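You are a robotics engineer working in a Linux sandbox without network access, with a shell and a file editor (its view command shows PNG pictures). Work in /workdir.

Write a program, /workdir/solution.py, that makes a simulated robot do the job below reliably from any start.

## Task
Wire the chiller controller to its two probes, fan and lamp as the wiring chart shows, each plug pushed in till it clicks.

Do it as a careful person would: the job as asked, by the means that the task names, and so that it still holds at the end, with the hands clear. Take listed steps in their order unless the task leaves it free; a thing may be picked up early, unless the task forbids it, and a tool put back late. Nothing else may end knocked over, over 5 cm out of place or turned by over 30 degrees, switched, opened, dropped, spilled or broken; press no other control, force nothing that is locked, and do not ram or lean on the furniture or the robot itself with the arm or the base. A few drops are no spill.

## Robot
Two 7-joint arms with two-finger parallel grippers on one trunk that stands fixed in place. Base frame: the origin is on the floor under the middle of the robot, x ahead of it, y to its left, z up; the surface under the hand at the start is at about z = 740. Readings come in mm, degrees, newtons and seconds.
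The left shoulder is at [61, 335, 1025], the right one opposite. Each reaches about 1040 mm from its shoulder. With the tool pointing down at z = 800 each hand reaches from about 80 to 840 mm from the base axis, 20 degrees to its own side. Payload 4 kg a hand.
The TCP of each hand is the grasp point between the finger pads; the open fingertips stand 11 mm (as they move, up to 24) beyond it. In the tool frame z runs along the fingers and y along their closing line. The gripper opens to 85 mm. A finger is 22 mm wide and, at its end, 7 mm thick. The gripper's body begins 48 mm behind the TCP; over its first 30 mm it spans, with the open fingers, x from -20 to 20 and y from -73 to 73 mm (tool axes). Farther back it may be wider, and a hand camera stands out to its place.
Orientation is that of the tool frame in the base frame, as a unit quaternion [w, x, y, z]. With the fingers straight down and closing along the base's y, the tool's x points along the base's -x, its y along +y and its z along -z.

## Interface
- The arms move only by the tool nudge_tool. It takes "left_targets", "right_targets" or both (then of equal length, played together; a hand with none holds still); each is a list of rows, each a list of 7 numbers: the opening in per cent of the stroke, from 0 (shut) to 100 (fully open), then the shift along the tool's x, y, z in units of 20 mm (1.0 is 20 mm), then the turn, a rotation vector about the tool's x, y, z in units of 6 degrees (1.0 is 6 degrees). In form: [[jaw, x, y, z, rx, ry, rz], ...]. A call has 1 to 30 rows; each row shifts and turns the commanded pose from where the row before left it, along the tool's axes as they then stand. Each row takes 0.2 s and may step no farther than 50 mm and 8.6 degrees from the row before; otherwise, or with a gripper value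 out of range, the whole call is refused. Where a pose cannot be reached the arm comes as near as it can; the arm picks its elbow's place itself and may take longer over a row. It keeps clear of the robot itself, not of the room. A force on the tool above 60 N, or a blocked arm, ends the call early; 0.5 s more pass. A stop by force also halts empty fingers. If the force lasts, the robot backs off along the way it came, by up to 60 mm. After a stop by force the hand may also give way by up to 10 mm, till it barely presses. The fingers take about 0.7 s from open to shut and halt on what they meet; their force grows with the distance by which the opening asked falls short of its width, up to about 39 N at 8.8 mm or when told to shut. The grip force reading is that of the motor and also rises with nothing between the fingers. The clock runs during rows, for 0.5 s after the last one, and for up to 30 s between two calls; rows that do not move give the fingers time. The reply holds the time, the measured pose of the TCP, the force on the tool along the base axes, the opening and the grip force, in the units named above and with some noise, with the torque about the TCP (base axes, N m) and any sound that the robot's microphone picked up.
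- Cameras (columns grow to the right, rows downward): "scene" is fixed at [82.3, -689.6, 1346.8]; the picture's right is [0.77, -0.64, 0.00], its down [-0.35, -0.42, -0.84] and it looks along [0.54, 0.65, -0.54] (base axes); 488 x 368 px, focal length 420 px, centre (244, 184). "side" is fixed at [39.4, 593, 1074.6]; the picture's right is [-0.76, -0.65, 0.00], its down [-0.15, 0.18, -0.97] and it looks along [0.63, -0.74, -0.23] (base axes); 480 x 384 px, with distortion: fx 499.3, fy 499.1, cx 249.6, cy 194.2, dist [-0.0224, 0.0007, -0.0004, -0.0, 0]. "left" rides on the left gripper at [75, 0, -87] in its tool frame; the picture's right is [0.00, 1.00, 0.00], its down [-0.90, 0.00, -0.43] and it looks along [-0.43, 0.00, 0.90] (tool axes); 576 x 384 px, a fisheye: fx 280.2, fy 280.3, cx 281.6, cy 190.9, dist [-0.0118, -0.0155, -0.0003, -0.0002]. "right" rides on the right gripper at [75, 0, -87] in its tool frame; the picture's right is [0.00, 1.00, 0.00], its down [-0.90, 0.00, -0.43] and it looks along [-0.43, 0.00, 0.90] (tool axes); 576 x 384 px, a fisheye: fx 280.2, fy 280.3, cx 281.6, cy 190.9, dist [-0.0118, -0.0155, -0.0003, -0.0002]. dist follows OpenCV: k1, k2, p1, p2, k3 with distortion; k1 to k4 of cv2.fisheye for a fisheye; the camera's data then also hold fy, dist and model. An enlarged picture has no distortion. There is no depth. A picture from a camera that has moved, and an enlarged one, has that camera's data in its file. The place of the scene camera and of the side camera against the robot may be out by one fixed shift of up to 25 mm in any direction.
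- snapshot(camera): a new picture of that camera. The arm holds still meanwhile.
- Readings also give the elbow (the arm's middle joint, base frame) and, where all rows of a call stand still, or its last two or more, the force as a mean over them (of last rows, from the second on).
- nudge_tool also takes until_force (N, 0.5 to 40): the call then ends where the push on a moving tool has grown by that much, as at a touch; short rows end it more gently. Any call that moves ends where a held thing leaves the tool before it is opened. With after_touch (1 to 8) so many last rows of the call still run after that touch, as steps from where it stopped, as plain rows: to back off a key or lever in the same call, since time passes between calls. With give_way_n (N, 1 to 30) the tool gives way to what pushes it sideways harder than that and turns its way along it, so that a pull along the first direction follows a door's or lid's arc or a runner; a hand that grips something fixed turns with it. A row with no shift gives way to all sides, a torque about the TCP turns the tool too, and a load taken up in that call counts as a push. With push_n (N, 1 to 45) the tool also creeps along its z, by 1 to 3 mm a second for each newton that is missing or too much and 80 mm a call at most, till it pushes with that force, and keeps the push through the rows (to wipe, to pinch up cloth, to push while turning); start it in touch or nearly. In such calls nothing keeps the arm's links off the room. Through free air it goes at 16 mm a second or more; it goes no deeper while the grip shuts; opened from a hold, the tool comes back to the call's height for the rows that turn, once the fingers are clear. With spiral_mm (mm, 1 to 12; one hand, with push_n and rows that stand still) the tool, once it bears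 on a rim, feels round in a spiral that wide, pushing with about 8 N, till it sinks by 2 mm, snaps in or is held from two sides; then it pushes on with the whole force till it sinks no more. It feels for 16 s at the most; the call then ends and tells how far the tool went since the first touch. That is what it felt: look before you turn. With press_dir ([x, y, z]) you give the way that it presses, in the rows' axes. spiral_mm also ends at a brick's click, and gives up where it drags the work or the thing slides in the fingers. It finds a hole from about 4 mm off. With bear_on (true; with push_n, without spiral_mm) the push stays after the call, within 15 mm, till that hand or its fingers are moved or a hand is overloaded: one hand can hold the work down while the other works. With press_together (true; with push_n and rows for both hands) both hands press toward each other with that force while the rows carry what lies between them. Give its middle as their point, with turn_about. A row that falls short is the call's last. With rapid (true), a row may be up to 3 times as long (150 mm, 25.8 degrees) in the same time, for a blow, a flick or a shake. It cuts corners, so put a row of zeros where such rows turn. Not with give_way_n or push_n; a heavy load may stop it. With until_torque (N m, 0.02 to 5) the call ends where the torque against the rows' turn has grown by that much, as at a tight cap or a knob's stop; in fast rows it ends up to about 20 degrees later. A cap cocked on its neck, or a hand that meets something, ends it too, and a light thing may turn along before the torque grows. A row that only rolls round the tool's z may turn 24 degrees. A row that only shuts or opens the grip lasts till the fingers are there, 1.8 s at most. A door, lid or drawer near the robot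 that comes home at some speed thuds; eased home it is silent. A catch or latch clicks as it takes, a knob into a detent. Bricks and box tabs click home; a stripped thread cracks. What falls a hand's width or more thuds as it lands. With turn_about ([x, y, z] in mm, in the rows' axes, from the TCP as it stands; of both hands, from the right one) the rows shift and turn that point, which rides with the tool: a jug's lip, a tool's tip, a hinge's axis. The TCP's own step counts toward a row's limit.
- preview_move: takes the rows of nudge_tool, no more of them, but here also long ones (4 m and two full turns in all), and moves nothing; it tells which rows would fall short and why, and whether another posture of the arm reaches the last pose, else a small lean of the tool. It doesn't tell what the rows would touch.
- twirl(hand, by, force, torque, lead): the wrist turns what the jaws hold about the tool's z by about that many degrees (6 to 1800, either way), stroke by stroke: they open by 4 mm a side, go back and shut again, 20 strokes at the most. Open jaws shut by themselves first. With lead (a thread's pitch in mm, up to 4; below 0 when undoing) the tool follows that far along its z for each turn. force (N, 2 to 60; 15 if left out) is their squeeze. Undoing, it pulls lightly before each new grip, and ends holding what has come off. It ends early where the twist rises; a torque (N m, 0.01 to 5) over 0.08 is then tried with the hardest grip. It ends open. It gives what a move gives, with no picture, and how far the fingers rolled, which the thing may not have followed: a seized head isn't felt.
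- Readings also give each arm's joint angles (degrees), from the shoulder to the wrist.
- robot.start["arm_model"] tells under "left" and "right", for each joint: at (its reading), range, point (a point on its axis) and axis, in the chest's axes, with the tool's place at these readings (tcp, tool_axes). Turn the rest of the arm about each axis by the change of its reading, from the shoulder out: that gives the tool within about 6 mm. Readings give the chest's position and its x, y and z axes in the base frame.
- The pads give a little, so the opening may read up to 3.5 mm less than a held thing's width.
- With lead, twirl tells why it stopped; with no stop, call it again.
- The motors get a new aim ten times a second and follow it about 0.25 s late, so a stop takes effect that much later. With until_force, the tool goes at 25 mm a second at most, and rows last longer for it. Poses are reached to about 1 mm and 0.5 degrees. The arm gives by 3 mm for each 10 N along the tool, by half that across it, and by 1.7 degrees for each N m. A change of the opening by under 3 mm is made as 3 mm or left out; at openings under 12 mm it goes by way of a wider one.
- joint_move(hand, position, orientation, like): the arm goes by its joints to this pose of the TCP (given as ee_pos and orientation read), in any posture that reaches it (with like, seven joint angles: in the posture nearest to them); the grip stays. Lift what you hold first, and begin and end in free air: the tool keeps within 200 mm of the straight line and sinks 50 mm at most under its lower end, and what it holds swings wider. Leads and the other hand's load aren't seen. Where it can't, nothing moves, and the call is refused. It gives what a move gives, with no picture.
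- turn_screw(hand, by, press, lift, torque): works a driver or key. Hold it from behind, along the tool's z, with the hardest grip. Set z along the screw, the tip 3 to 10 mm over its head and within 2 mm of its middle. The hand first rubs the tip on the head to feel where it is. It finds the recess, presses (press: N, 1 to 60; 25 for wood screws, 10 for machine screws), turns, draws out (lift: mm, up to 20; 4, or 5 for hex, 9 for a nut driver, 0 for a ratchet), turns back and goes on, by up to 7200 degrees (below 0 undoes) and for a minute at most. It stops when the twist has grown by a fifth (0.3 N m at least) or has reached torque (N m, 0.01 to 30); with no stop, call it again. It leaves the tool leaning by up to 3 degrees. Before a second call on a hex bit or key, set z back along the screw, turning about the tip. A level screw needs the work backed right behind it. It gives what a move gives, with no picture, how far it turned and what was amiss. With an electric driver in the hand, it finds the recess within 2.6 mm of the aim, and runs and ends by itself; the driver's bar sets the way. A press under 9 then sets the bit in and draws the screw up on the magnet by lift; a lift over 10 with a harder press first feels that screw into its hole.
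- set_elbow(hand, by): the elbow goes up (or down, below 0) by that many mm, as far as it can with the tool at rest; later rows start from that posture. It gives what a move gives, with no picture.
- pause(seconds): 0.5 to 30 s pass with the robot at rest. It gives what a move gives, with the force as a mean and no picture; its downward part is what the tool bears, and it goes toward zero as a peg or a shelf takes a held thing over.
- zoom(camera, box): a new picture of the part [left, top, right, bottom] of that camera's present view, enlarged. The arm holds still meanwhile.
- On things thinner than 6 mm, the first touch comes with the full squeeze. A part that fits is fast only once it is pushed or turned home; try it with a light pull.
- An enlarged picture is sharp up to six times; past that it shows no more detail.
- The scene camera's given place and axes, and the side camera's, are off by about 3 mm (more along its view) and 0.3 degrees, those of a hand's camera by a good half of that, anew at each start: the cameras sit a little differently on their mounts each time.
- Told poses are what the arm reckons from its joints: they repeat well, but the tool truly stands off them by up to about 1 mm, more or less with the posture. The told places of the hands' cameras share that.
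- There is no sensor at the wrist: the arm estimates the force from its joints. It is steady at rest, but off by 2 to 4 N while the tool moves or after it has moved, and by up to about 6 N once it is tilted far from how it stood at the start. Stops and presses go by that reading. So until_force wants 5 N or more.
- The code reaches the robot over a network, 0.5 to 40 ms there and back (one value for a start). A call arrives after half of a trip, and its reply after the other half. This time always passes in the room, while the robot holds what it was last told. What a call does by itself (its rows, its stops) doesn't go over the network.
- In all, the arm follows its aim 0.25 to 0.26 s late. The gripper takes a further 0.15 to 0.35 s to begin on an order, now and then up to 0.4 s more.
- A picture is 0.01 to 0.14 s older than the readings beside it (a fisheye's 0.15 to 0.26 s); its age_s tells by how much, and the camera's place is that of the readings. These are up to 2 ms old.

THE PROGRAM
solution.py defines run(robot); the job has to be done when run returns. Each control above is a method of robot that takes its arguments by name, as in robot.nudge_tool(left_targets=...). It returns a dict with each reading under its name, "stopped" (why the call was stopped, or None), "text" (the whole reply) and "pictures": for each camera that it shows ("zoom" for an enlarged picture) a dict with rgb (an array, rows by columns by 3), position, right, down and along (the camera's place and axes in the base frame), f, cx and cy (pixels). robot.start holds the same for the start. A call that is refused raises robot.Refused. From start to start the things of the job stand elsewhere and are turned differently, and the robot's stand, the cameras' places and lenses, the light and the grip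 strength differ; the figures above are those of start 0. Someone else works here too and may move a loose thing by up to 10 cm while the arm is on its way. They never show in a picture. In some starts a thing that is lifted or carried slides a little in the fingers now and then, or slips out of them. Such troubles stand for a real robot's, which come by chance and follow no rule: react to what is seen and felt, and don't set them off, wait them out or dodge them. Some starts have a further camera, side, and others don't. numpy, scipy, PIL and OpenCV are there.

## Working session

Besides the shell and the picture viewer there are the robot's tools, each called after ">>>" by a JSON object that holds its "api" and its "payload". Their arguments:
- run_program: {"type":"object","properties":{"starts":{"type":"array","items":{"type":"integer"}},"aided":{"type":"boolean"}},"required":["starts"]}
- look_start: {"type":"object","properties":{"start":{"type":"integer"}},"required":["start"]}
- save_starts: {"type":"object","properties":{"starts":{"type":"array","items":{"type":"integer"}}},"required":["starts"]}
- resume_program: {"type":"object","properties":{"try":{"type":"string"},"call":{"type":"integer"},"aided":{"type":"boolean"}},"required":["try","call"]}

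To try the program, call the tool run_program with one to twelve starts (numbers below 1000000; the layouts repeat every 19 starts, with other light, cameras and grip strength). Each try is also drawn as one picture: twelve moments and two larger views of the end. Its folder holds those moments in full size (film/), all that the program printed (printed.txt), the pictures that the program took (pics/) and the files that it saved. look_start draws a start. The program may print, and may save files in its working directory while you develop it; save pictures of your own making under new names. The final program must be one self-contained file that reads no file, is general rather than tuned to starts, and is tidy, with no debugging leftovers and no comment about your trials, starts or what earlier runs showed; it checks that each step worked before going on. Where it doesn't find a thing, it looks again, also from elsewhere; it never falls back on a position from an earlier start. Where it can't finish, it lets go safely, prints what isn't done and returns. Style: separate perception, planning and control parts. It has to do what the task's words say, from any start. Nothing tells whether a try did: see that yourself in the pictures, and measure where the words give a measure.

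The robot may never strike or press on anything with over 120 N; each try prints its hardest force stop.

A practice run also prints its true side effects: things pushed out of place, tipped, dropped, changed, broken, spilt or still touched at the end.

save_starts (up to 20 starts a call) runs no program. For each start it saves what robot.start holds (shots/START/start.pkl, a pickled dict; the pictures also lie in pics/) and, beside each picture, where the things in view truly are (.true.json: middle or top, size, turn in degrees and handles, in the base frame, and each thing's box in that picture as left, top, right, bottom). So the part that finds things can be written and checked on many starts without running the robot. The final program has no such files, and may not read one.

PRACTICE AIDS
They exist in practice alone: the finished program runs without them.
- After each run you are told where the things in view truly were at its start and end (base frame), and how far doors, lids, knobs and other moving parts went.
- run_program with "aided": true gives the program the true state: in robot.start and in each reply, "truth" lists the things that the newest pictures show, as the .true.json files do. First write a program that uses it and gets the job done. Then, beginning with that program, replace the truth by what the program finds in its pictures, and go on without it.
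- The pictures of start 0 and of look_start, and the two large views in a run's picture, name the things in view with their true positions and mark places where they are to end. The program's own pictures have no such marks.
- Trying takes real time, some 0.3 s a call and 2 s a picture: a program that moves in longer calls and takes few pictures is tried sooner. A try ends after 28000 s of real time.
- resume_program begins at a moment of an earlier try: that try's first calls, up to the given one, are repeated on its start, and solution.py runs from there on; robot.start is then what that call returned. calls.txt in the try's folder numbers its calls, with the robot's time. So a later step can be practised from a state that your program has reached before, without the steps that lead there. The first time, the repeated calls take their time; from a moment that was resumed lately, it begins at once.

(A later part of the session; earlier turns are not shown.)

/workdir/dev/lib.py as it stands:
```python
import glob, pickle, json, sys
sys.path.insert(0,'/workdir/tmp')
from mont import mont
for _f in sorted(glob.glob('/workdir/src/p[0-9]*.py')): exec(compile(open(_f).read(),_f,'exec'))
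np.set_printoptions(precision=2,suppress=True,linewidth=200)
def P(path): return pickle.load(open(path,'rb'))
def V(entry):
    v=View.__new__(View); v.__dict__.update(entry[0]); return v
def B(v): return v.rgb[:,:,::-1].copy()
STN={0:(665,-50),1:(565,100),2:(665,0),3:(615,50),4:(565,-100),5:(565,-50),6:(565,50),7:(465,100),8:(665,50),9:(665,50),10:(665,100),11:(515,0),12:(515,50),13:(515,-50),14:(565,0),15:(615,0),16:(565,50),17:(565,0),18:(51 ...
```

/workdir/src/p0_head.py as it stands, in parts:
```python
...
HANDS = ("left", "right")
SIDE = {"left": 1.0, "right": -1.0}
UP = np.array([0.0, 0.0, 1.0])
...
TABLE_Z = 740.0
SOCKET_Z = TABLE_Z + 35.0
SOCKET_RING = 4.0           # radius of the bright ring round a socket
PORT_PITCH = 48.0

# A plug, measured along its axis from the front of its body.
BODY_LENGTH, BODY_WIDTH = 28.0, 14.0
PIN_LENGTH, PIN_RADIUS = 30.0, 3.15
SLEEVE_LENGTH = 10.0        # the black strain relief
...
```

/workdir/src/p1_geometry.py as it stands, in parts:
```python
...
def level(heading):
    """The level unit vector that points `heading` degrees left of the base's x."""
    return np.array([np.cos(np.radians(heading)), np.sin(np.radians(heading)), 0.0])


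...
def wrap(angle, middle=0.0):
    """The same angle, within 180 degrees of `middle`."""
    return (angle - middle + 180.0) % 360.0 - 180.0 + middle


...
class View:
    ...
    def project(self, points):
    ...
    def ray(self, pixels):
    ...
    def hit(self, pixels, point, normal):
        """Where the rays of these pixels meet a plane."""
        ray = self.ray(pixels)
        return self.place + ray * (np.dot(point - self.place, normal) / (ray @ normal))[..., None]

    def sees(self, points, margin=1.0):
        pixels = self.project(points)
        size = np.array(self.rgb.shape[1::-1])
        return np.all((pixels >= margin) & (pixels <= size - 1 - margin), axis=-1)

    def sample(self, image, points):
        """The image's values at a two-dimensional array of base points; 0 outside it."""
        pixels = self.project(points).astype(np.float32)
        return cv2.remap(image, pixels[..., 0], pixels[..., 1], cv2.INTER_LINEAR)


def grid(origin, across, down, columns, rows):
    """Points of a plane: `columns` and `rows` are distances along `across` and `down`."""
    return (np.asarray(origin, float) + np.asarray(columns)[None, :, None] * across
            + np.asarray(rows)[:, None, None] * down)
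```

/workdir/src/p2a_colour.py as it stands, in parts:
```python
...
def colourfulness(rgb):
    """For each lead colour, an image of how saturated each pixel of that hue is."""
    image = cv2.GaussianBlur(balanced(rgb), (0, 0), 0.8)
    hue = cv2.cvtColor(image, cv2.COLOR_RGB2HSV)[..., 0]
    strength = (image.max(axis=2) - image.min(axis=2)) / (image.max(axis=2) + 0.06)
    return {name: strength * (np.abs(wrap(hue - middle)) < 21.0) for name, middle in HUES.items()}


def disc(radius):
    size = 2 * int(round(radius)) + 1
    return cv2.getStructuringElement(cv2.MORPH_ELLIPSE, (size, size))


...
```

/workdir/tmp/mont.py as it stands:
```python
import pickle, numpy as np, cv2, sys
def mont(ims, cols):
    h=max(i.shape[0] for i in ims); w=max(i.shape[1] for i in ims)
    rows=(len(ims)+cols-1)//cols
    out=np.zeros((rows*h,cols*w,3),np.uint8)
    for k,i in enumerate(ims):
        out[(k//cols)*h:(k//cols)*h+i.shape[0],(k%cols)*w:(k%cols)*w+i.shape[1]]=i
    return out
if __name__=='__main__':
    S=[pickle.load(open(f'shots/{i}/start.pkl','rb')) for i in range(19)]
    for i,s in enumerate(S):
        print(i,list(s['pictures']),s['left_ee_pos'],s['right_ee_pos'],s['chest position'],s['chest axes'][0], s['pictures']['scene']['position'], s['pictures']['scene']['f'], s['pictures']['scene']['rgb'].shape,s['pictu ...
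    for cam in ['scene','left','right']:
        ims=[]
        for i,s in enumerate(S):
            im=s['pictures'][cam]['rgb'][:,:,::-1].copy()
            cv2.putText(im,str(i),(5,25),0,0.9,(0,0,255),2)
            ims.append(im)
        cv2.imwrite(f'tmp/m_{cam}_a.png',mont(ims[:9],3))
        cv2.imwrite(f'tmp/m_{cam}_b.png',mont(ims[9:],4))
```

View /workdir/tmp/v.png

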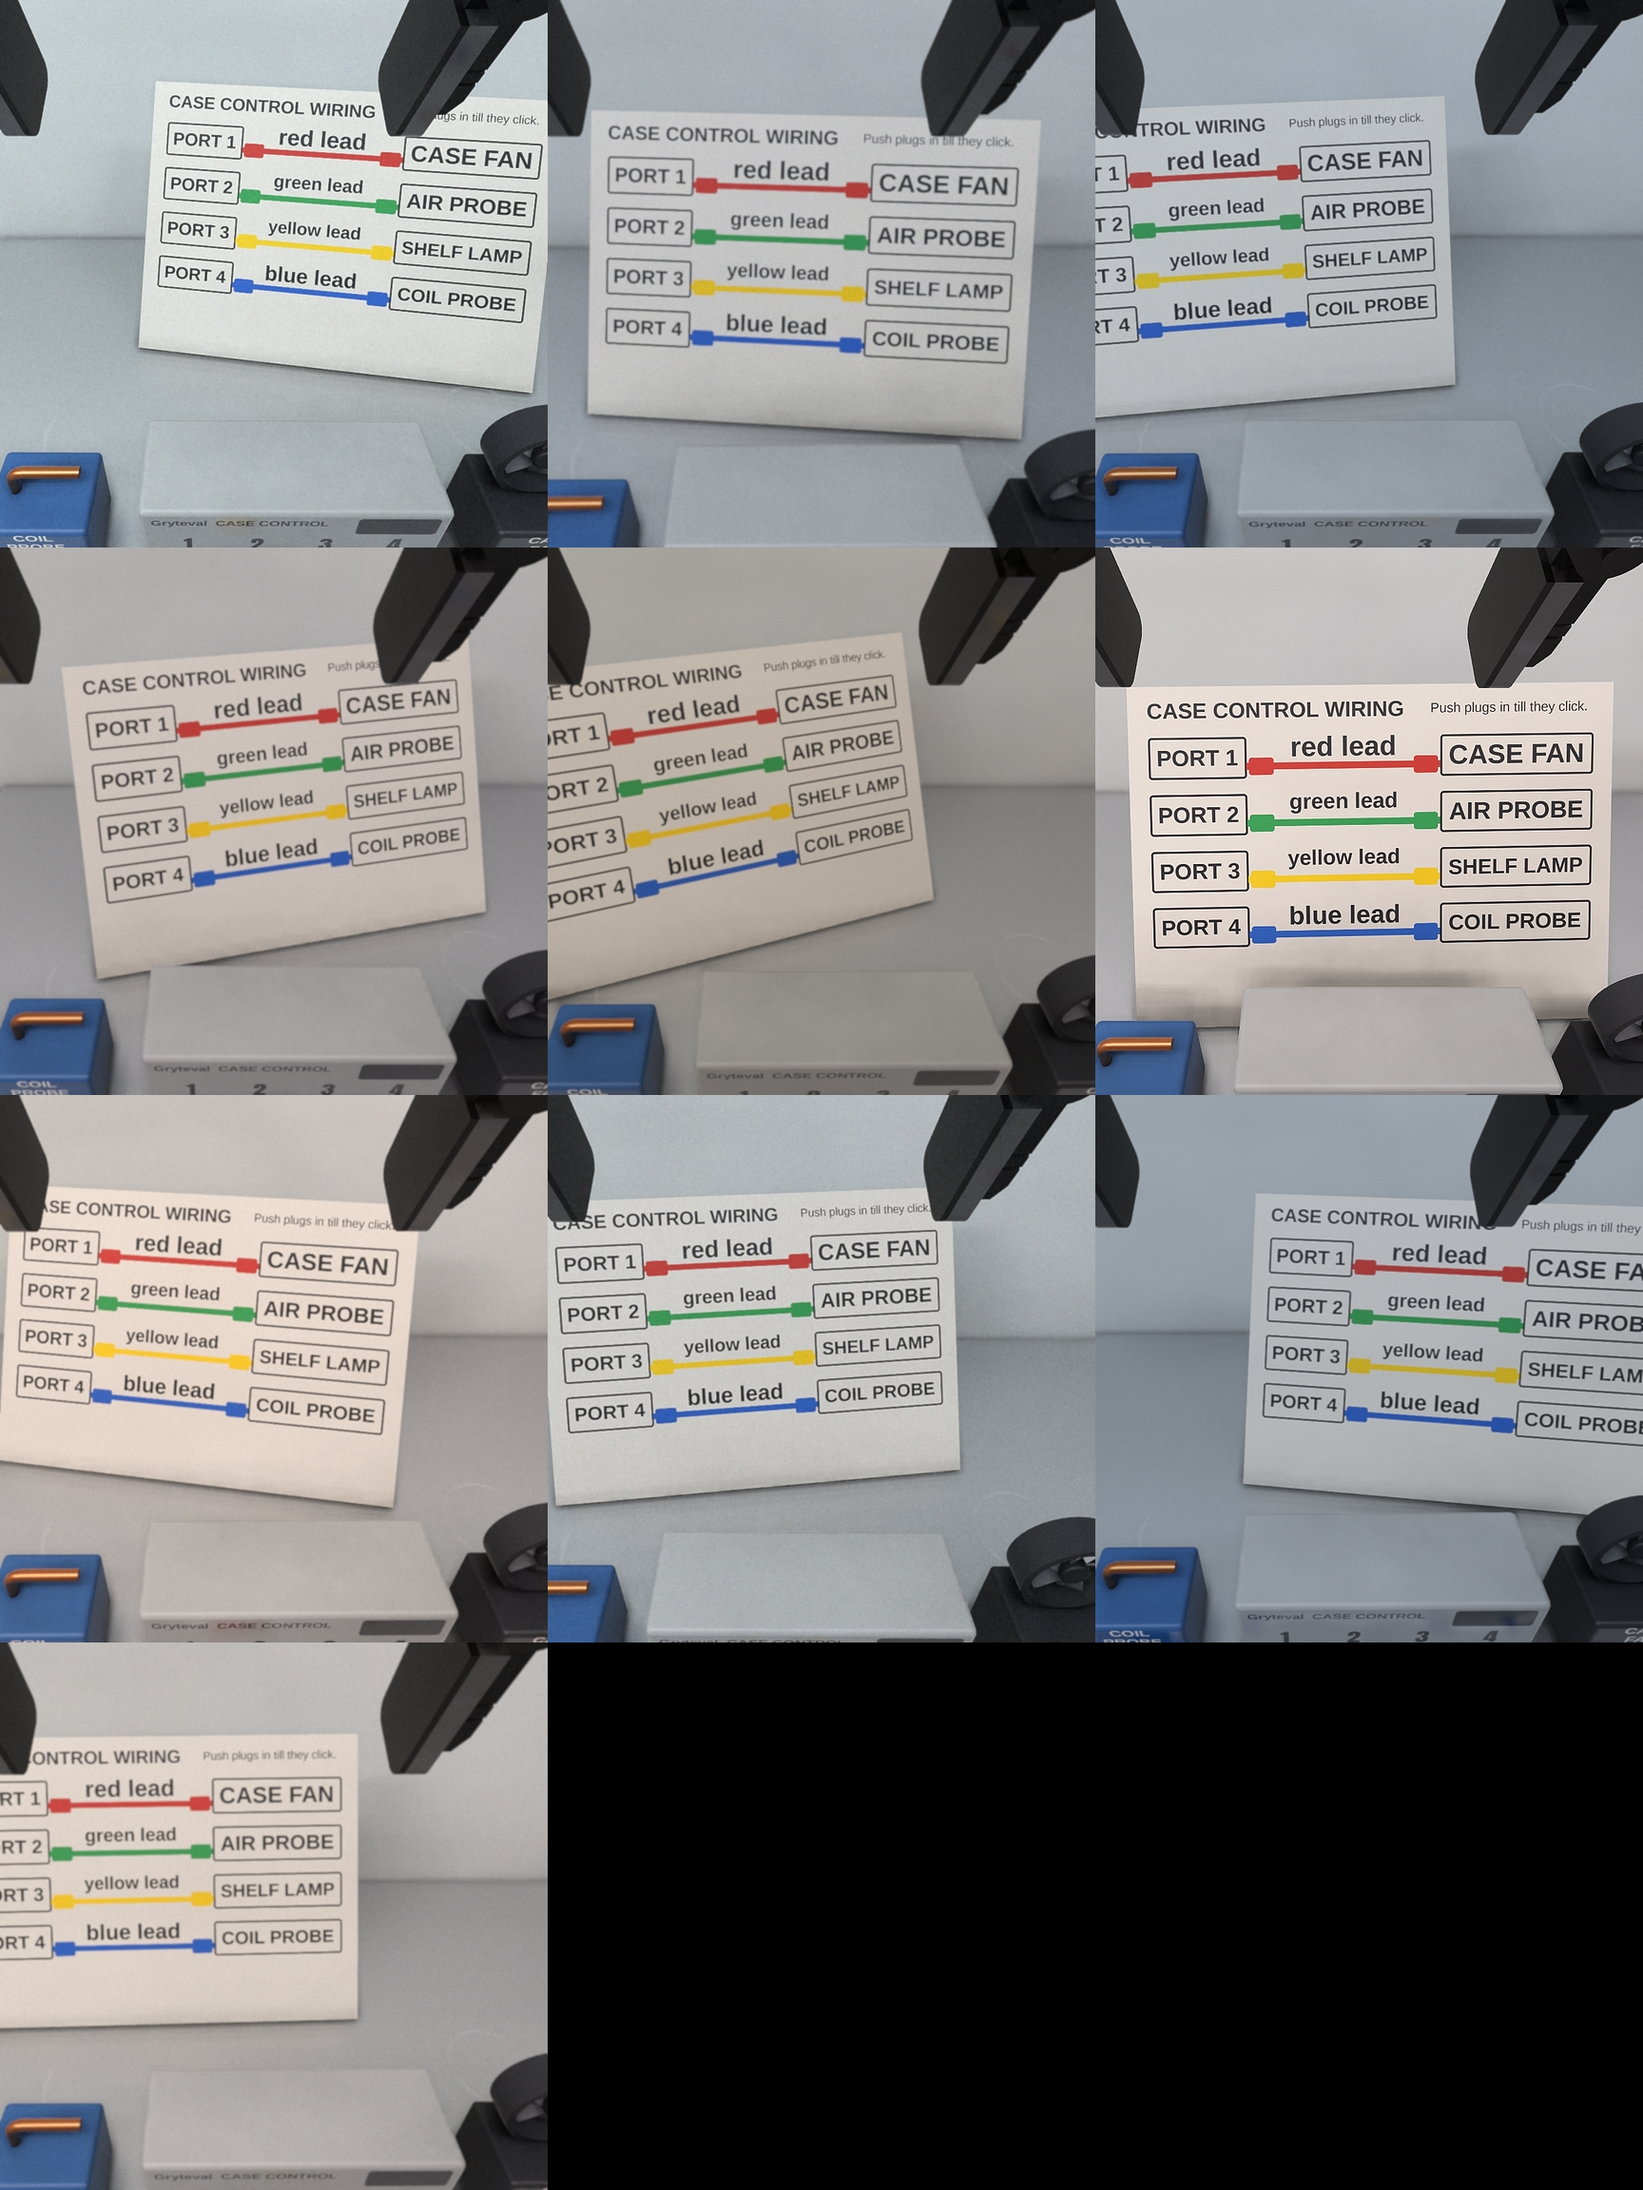

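View /workdir/tmp/v2.png

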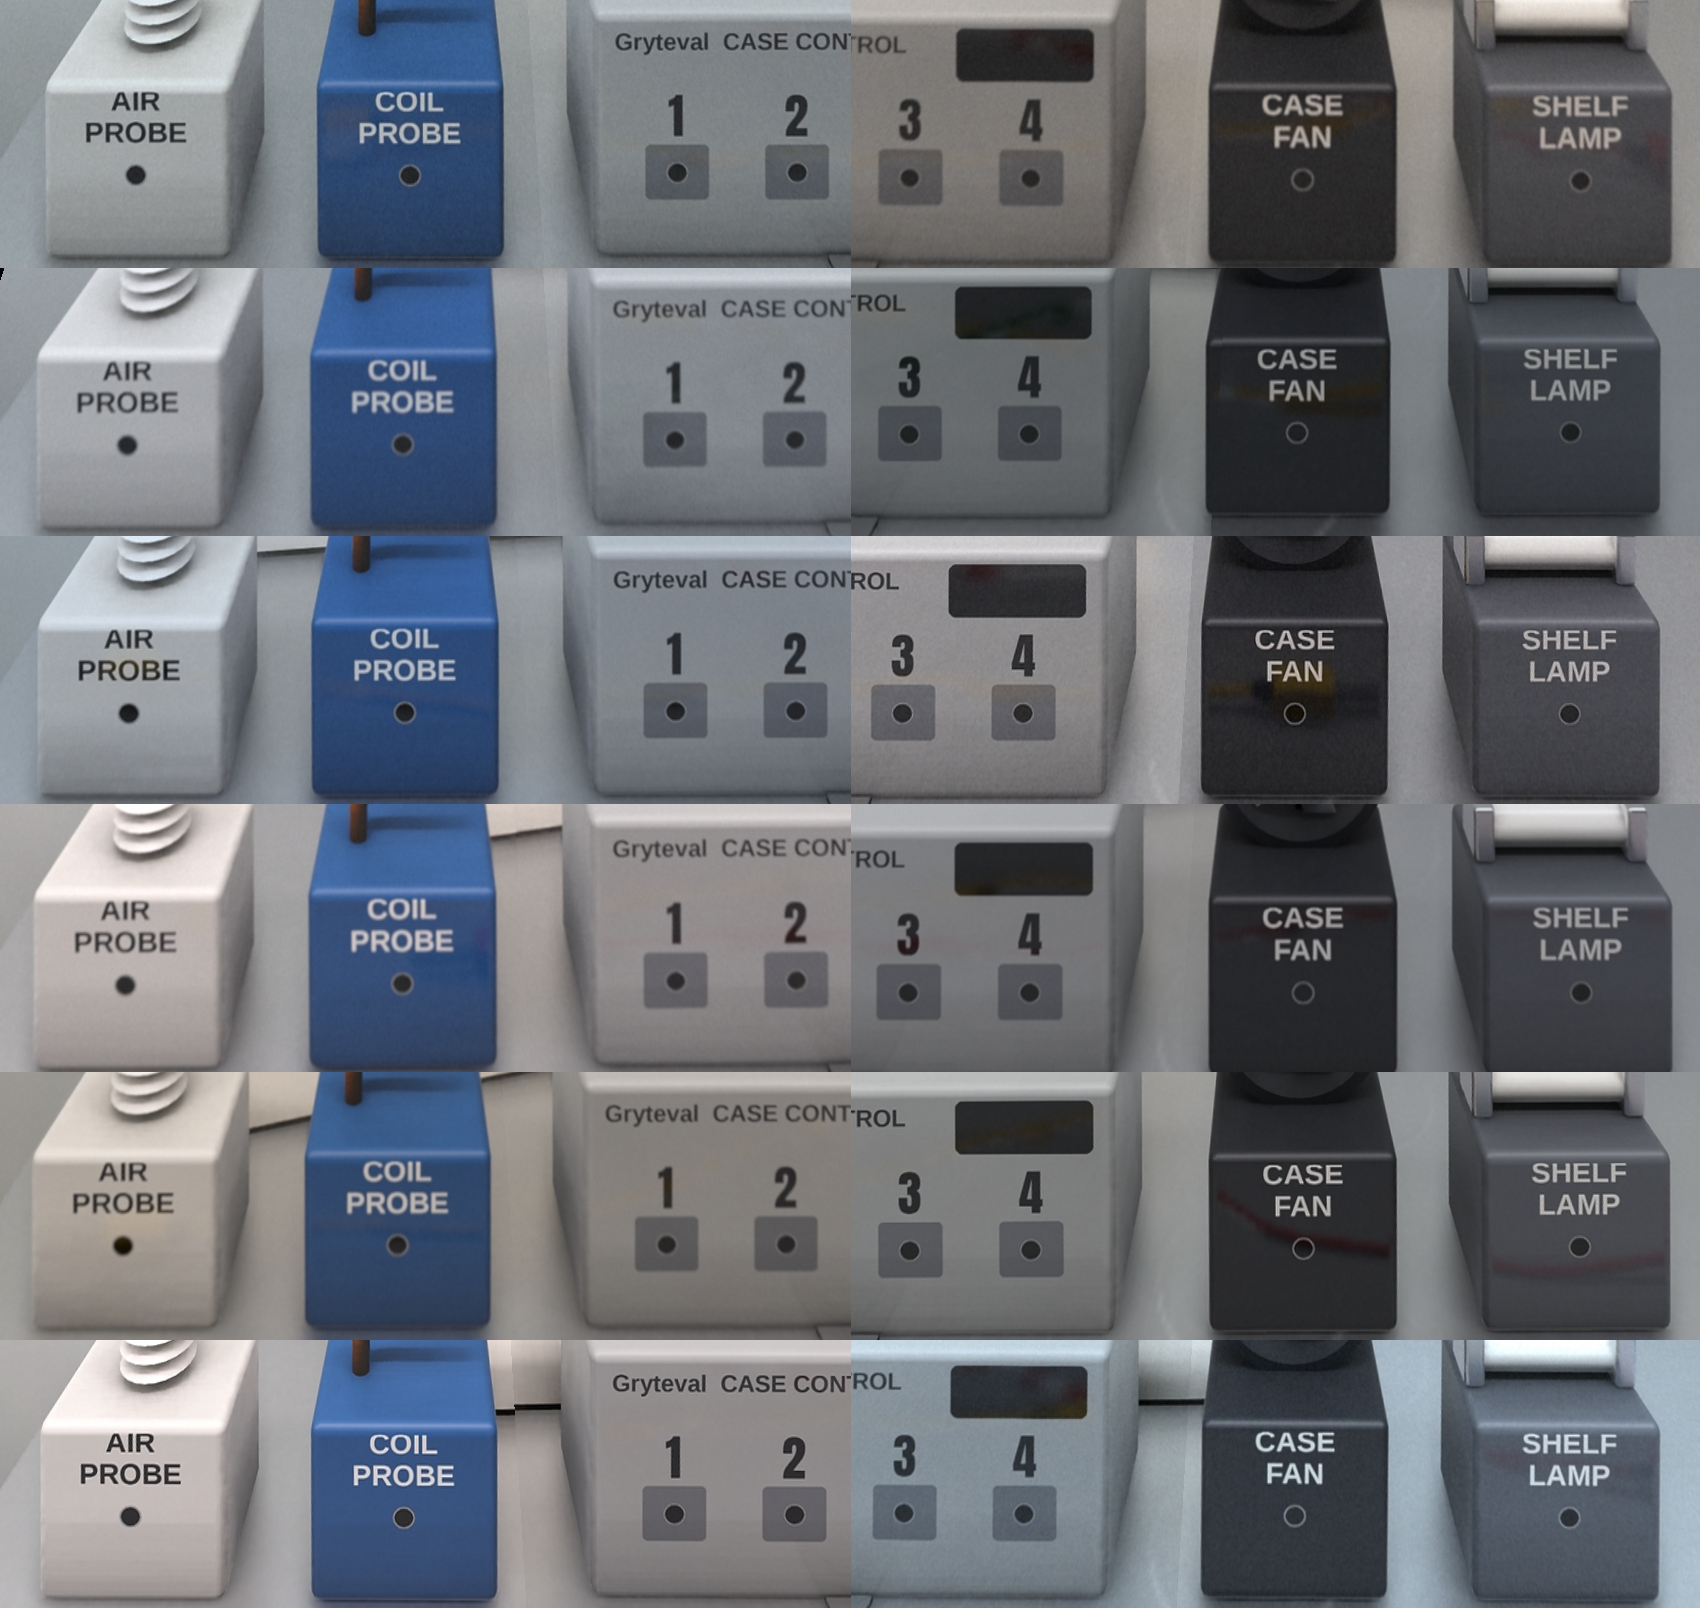

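```bash
cd /workdir && cat > src/p2b_sockets.py <<'E'


def brightness(rgb):
    return np.log(rgb.astype(np.float32).mean(axis=2) + 15.0)


def ring_response(face, step):
    """How much each place of a box's face looks like a dark hole in a bright ring, on plain ground."""
    reach = int(np.ceil(9.5 / step))
    down, across = np.mgrid[-reach:reach + 1, -reach:reach + 1] * step
    radius, angle = np.hypot(across, down), np.degrees(np.arctan2(down, across))

    def mean_over(image, region):
        return cv2.filter2D(image, -1, (region / region.sum()).astype(np.float32))

    ring, ground = np.abs(radius - SOCKET_RING - 0.2) < 0.5, np.abs(radius - 8.0) < 1.5
    hole = mean_over(face, radius < SOCKET_RING - 1.0)
    arcs = [mean_over(face, ring & (np.abs(wrap(angle - middle)) < 30.0)) for middle in range(0, 360, 45)]
    clutter = np.sqrt(np.abs(mean_over(face ** 2, ground) - mean_over(face, ground) ** 2))
    return np.min(arcs, axis=0) - hole - 2.0 * clutter


def find_sockets(view, near, across=160.0, upright=32.0):
    """The places of the empty sockets seen round a place on the boxes' faces, plainest first."""
    step = 0.25
    points = grid(near, level(90), UP, np.arange(-across, across, step), np.arange(-upright, upright, step))
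    response = ring_response(view.sample(brightness(view.rgb), points), step)
    response[~ndimage.binary_erosion(view.sees(points), iterations=int(5.0 / step))] = 0.0
    labels, count = ndimage.label(response > 0.07)
    found = []
    for index, window in enumerate(ndimage.find_objects(labels), start=1):
        patch = response[window] * (labels[window] == index)
        weights = np.maximum(patch - 0.5 * patch.max(), 0.0)
        middle = np.average(points[window].reshape(-1, 3), axis=0, weights=weights.ravel())
        found.append((patch.max(), view.hit(view.project(middle), UP * SOCKET_Z, UP)))
    return [place for _, place in sorted(found, key=lambda item: -item[0])]


def ink_of(patch):
    """Where a patch of brightness stands out from its ground, be it lighter or darker."""
    contrast = np.abs(patch - np.median(patch))
    return contrast > max(0.5 * np.percentile(contrast, 98), 0.05)


def width_of(ink):
    columns = np.flatnonzero(ink.any(axis=0))
    return float(columns[-1] - columns[0] + 1) if len(columns) else np.nan


def read_label(view, socket):
    """The width of the first word over that of the second, in the two lines above a socket."""
    widths = []
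    for height in LABEL_LINES:
        points = grid(socket + UP * height, level(90), UP, np.arange(-29.0, 29.0, 0.25), np.arange(-2.5, 2.5, 0.25))
        widths.append(width_of(ink_of(view.sample(brightness(view.rgb), points))))
        if not view.sees(points).all():
            return np.nan
    return widths[0] / widths[1]


def names_for(ratios):
    """The devices' names in the order of these word ratios, or None if they don't clearly fit."""
    def misfits(names):
        return np.abs(np.log(np.array(ratios) / [WORD_RATIOS[name] for name in names]))

    if len(ratios) != len(WORD_RATIOS):
        return None
    best = min(permutations(WORD_RATIOS), key=lambda names: np.nansum(np.minimum(misfits(names), 0.2)))
    return list(best) if np.sum(misfits(best) < 0.08) >= len(ratios) - 1 else None


def find_bars(view, face_x):
    """The chart's coloured bars from the top down, as (colour, two ends on an upright plane), or None."""
    behind_boxes = np.array([face_x + 100.0, 0.0, 0.0])
    bars = []
    for colour, strength in colourfulness(view.rgb).items():
        rows, columns = np.nonzero(strength > 0.3)
        places = view.hit(np.stack([columns, rows], axis=-1), behind_boxes, level(0))
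        beyond = (places[:, 2] > TABLE_Z + 70.0) & (view.ray(np.stack([columns, rows], axis=-1))[:, 0] > 0.3)
        mask = np.zeros(strength.shape, np.uint8)
        mask[rows[beyond], columns[beyond]] = 1
        labels, count = ndimage.label(cv2.dilate(mask, disc(1)))
        spans = []
        for index in range(1, count + 1):
            part = places[beyond & (labels[rows, columns] == index)]
            if len(part) >= 30:
                _, spread, axes = np.linalg.svd(part - part.mean(axis=0), full_matrices=False)
                along = (part - part.mean(axis=0)) @ axes[0]
                ends = part.mean(axis=0) + np.outer([along.min(), along.max()], axes[0])
                if spread[0] > 7.0 * spread[1] and np.ptp(along) > 40.0:
                    spans.append(ends[np.argsort(-ends[:, 1])])
        if not spans:
            return None
        bars.append((colour, min(spans, key=lambda ends: abs(ends[:, 1].mean() - view.place[1]))))
    return sorted(bars, key=lambda bar: -bar[1][:, 2].mean())


def chart_points(bars, across, down):
    """Places on the chart as seen on the bars' plane; `across` is in bars, `down` in rows."""
    corners = np.array([[end, row] for row in range(len(bars)) for end in (0, 1)], float)
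    ends = np.concatenate([ends for _, ends in bars])
    mapping, _ = cv2.findHomography(corners, ends[:, 1:])
    flat = cv2.perspectiveTransform(np.stack(np.meshgrid(across, down), axis=-1).astype(float), mapping)
    return np.concatenate([np.full(flat.shape[:2] + (1,), ends[0, 0]), flat], axis=-1)


def read_name(view, bars, row):
    """The width of the first word over that of the second, in the frame at a bar's right end."""
    points = chart_points(bars, np.linspace(1.0, 1.85, 340), row + np.linspace(-0.45, 0.1, 60))
    labels, _ = ndimage.label(ink_of(view.sample(brightness(view.rgb), points)))
    letters = (labels > 0) & ~np.isin(labels, np.r_[labels[0], labels[-1], labels[:, 0], labels[:, -1]])
    columns = np.flatnonzero(letters.sum(axis=0) > 1)
    if len(columns) < 100 or not view.sees(points).all():
        return np.nan
    gap = int(np.argmax(np.diff(columns)))
    return (columns[gap] - columns[0] + 1) / (columns[-1] - columns[gap + 1] + 1)


def read_chart(view, face_x):
    """For ports 1 to 4, the colour of the lead and the name of the device; None if unsure."""
    bars = find_bars(view, face_x)
    names = bars and names_for([read_name(view, bars, row) for row in range(len(bars))])
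    return names and [(colour, name) for (colour, _), name in zip(bars, names)]
E
python3 - <<'E'
s=open('/workdir/src/p0_head.py').read()
s=s.replace('''PORT_PITCH = 48.0
''','''PORT_PITCH = 48.0
LABEL_LINES = (29.5, 17.0)  # heights of a device's two lines of print above its socket
# A name is told by the width of its first word over that of its second.
WORD_RATIOS = {"AIR PROBE": 0.48, "COIL PROBE": 0.67, "SHELF LAMP": 1.16, "CASE FAN": 1.43}
''')
open('/workdir/src/p0_head.py','w').write(s)
E
cat > tmp/a.py <<'E'
exec(open('dev/lib.py').read())
import time
for k in range(10):
    D=P(f'runs/008_start{k}/D.pkl'); O=D['O']; t=time.time()
    out=[]
    for h in HANDS:
        for i,v in enumerate((60,250)):
            view=V(D[f'row{i}_{h}'])
            for s in find_sockets(view,np.array([O[0],O[1]+v*SIDE[h],775])):
                out.append('%.1f,%.1f(%.2f)'%(s[0]-STN[k][0],s[1]-STN[k][1],read_label(view,s)))
            out.append('|')
    print(k,' '.join(out), '%.1f'%(time.time()-t))
    for n in ('chart','chartz'):
        view=V(D[n]); bars=find_bars(view,STN[k][0])
        print('   ',n,bars and [c for c,_ in bars],bars and np.array([read_name(view,bars,r) for r in range(4)]), bool(read_chart(view,STN[k][0])))
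E
python3 tmp/a.py
```

```text
0 0.2,68.8(1.57) 0.3,20.6(1.00) 0.3,-27.7(0.97) 0.3,-76.1(nan) | -0.8,285.9(0.47) -1.0,176.2(0.68) | -1.9,24.0(1.00) -2.3,-72.6(0.67) -2.1,-24.2(0.97) | -3.4,-291.1(1.16) -2.8,-180.8(1.43) | 0.9
    chart ['red', 'green', 'yellow', 'blue'] [1.42 0.4  0.94 0.66] False
    chartz ['red', 'green', 'yellow', 'blue'] [ nan  nan 1.16 0.67] False
1 0.3,69.8(1.54) 0.4,21.5(1.00) 0.5,-26.8(0.97) 0.7,-75.2(nan) | -1.8,288.9(0.47) -1.4,179.0(0.47) | 2.6,27.2(nan) 2.8,-69.9(0.72) 2.7,-21.4(0.97) 2.9,-179.1(nan) | 3.5,-289.7(1.17) 3.3,-178.6(1.43) | 0.9
    chart None None False
    chartz ['red', 'green', 'yellow', 'blue'] [1.45 0.46 1.16 0.66] True
2 -1.0,69.9(1.57) -0.9,21.8(1.00) -0.7,-26.4(1.00) | -1.8,288.4(0.47) -1.5,178.2(0.68) | -1.9,26.9(0.97) -1.8,-21.2(1.00) -1.8,-69.3(0.68) | -2.1,-287.3(1.17) -2.0,-177.8(1.43) | 0.9
    chart ['red', 'green', 'yellow', 'blue'] [1.45 0.47 0.96 0.66] True
    chartz ['red', 'green', 'yellow', 'blue'] [1.45 0.47 1.15 0.67] True
3 -1.8,70.1(1.62) -1.4,21.8(1.03) -1.1,-26.6(1.00) | -3.6,289.0(0.47) -2.8,179.2(0.55) | -6.8,21.8(1.00) -6.8,-25.9(0.97) -6.7,-73.6(0.67) | -6.6,-290.1(1.16) -6.7,-181.0(1.42) | 1.0
    chart None None False
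    chartz ['red', 'green', 'yellow', 'blue'] [1.35 0.52 1.14 0.67] True
4 0.1,73.1(1.67) 0.3,25.0(1.00) 0.4,-23.0(0.97) | -0.4,291.3(0.47) 0.0,181.2(0.68) | -2.7,23.7(1.00) -2.4,-24.4(1.00) -2.1,-72.5(0.68) | -1.6,-181.2(1.44) -0.8,-291.8(1.17) | 1.0
    chart None None False
    chartz ['red', 'green', 'yellow', 'blue'] [ 1.34  0.41  1.15 91.33] False
5 -0.4,70.2(1.57) -0.7,22.2(0.97) -1.0,-25.9(1.00) | -1.5,287.8(0.46) -2.0,178.6(0.57) | 0.3,27.6(1.03) -0.1,-20.9(0.97) -0.4,-69.2(0.70) | -2.0,-287.2(1.18) -1.2,-177.7(1.40) | 0.9
    chart ['red', 'green', 'yellow', 'blue'] [  1.16   0.47   1.11 275.  ] False
    chartz ['red', 'green', 'yellow', 'blue'] [1.45 0.47 1.18 0.67] True
6 -0.2,68.5(1.75) -0.2,20.1(1.00) -0.3,-28.4(0.97) | -0.9,287.8(0.47) -0.6,177.4(0.69) | -0.3,25.2(1.00) -0.3,-23.2(1.00) -0.6,-71.7(0.72) | -0.5,-291.6(1.16) -0.2,-180.7(1.42) | 0.9
    chart None None False
    chartz ['red', 'green', 'yellow', 'blue'] [1.64 0.58 1.15 0.67] False
7 0.8,23.0(0.97) 0.7,71.2(1.57) 0.6,-25.2(1.00) 0.6,-73.4(nan) | 1.2,288.9(0.47) 1.3,178.8(0.68) | -2.3,-22.1(0.97) -2.2,25.8(nan) -2.4,-70.1(0.69) -2.8,-177.7(nan) | -3.4,-287.4(1.17) -3.0,-178.2(nan) | 0.9
    chart ['red', 'green', 'yellow', 'blue'] [1.13 0.46 1.13 0.67] True
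    chartz ['red', 'green', 'yellow', 'blue'] [1.45 0.47 1.16 0.67] True
8 0.9,70.1(1.69) 0.6,21.8(1.00) 0.4,-26.4(0.97) | 0.5,288.4(0.47) 0.2,178.3(0.68) | -0.0,21.0(1.03) -0.0,-26.7(1.00) -0.5,67.8(nan) -0.0,-74.3(0.67) | -0.2,-291.6(1.17) -0.4,-182.0(1.42) | 0.9
    chart ['red', 'green', 'yellow', 'blue'] [1.17 0.46 1.13 0.67] True
    chartz ['red', 'green', 'yellow', 'blue'] [nan nan nan nan] False
9 1.1,69.0(1.75) 1.3,20.0(1.00) 1.4,-29.0(0.94) | 0.2,291.2(0.49) 0.5,179.4(0.48) | -3.0,-26.7(1.00) -2.9,20.9(0.97) -3.2,-74.2(0.67) | -3.7,-290.1(1.17) -3.3,-181.2(1.40) | 0.9
    chart None None False
    chartz ['red', 'green', 'yellow', 'blue'] [1.63 0.59 1.14 0.67] False
```

```bash
cd /workdir && cat > tmp/a.py <<'E'
exec(open('dev/lib.py').read())
ims=[]
for k in (0,3,4,6,9):
    D=P(f'runs/008_start{k}/D.pkl')
    view=V(D['chartz']); bars=find_bars(view,STN[k][0])
    pts=chart_points(bars,np.linspace(-0.1,1.9,500),np.linspace(-1,3.5,330))
    im=view.sample(B(view),pts)
    for r in range(4):
        for d in (-.45,.1): cv2.line(im,(275,int((r+d+1)/4.5*330)),(487,int((r+d+1)/4.5*330)),(0,0,255))
    ims.append(im)
ims.append(B(V(P('runs/008_start1/D.pkl')['chart']))[::-1,::-1][:330,40:540])
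cv2.imwrite('tmp/v.png',mont(ims,3))
E
python3 tmp/a.py
```

```text
(no output)
```

View /workdir/tmp/v.png

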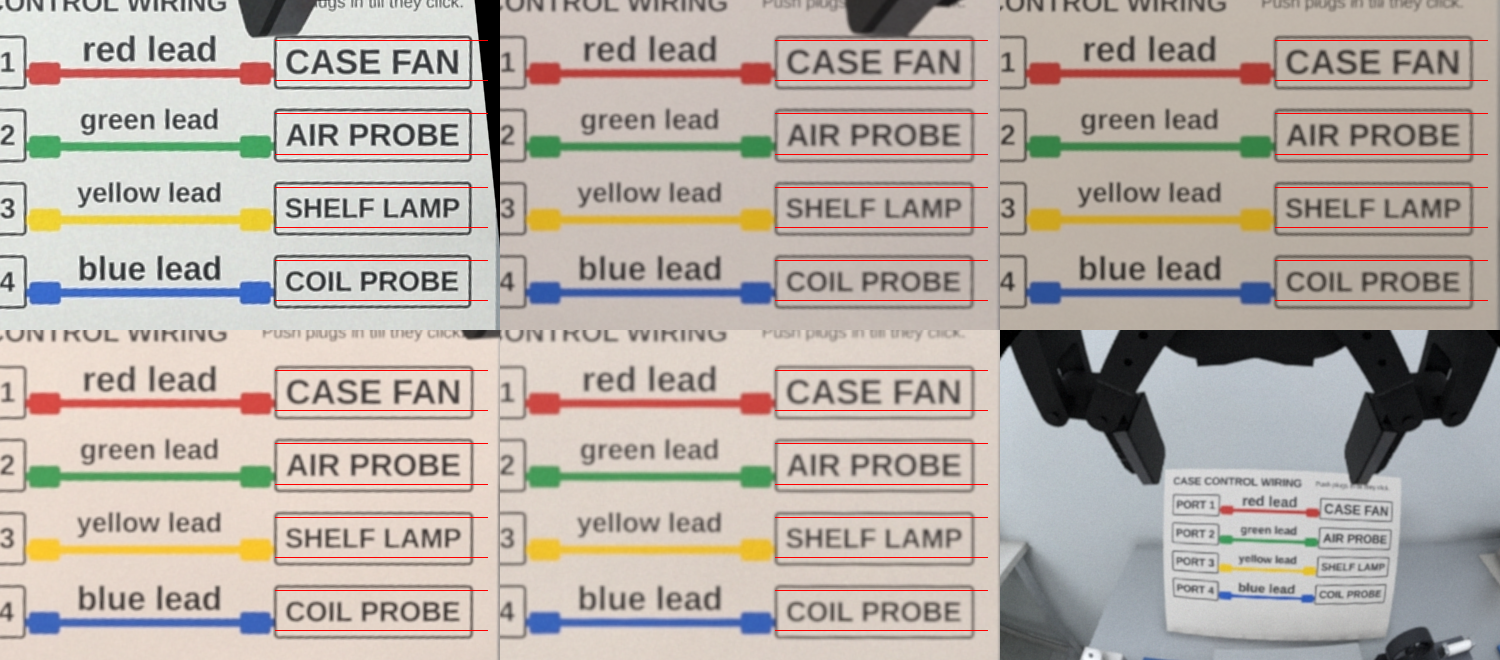

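```bash
cd /workdir && python3 - <<'E'
s=open('/workdir/src/p2b_sockets.py').read()
a=s.index('def ink_of'); b=s.index('def names_for')
s=s[:a]+'''def inked_columns(strip, ground):
    """The columns in which a strip of print stands out from its ground, lighter or darker."""
    contrast = np.abs(strip - np.median(ground))
    return np.flatnonzero((contrast > max(0.5 * np.percentile(contrast, 97), 0.08)).sum(axis=0) > 1)


def read_label(view, socket):
    """The width of the first word over that of the second, in the two lines above a socket."""
    widths = []
    for height in LABEL_LINES:
        points = grid(socket + UP * height, level(90), UP, np.arange(-29, 29, 0.25), np.arange(-2.5, 2.5, 0.25))
        strip = view.sample(brightness(view.rgb), points)
        columns = inked_columns(strip, np.hstack([strip[:, :16], strip[:, -16:]]))
        if len(columns) < 20 or not view.sees(points).all():
            return np.nan
        widths.append(np.ptp(columns))
    return widths[0] / widths[1]


'''+s[b:]
a=s.index('def read_name'); b=s.index('def read_chart')
s=s[:a]+'''def read_name(view, bars, row):
    """The width of the first word over that of the second, in the frame at a bar's right end."""
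    points = chart_points(bars, np.linspace(1.027, 1.76, 300), row + np.linspace(-0.4, 0.08, 50))
    strip = view.sample(brightness(view.rgb), points)
    columns = inked_columns(strip, strip[[0, -1]])
    if len(columns) < 100 or not view.sees(points).all():
        return np.nan
    gap = int(np.argmax(np.diff(columns)))
    return (columns[gap] - columns[0] + 1) / (columns[-1] - columns[gap + 1] + 1)


'''+s[b:]
s=s.replace("strength > 0.3)","strength > 0.22)")
open('/workdir/src/p2b_sockets.py','w').write(s)
E
cat > tmp/a.py <<'E'
exec(open('dev/lib.py').read())
import time
for k in range(10):
    D=P(f'runs/008_start{k}/D.pkl'); O=D['O']; t=time.time()
    out=[]
    for h in HANDS:
        for i,v in ((1,250),):
            view=V(D[f'row{i}_{h}'])
            for s in find_sockets(view,np.array([O[0],O[1]+v*SIDE[h],775])):
                out.append('%.0f(%.2f)'%(s[1]-STN[k][1],read_label(view,s)))
    for n in ('chart','chartz'):
        view=V(D[n]); bars=find_bars(view,STN[k][0])
        out.append(f"{bars and np.array([read_name(view,bars,r) for r in range(4)])} {bool(read_chart(view,STN[k][0]))}")
    print(k,' '.join(out))
E
python3 tmp/a.py
```

```text
0 286(0.46) 176(0.57) -291(1.16) -181(1.43) [1.41 0.46 1.11 0.66] True [1.46 0.47 1.17 0.67] True
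1 289(0.47) 179(0.67) -290(1.17) -179(1.44) [1.4  0.47 1.11 0.66] True [1.44 0.46 1.16 0.67] True
2 288(0.47) 178(0.67) -287(1.17) -178(1.41) [1.44 0.47 1.13 0.66] True [1.45 0.46 1.17 0.67] True
3 289(0.47) 179(0.67) -290(1.17) -181(1.41) [1.4  0.47 1.1  0.64] True [1.44 0.46 1.15 0.67] True
4 291(0.46) 181(0.67) -181(1.45) -292(1.17) [1.38 0.48 1.1  0.67] True [1.45 0.47 1.16 0.67] True
5 288(0.46) 179(0.57) -287(1.18) -178(1.40) [1.4  0.47 1.11 0.65] True [1.45 0.47 1.17 0.67] True
6 288(0.47) 177(0.67) -292(1.16) -181(1.42) [1.4  0.47 1.09 0.65] True [1.45 0.46 1.15 0.67] True
7 289(0.46) 179(0.67) -287(1.17) -178(nan) [1.41 0.47 1.13 0.68] True [1.45 0.46 1.16 0.67] True
8 288(0.46) 178(0.61) -292(1.17) -182(1.41) [1.4  0.47 1.13 0.67] True [nan nan nan nan] False
9 291(0.46) 179(0.68) -290(1.18) -181(1.40) [1.36 0.49 1.11 0.66] True [1.45 0.47 1.15 0.67] True
```

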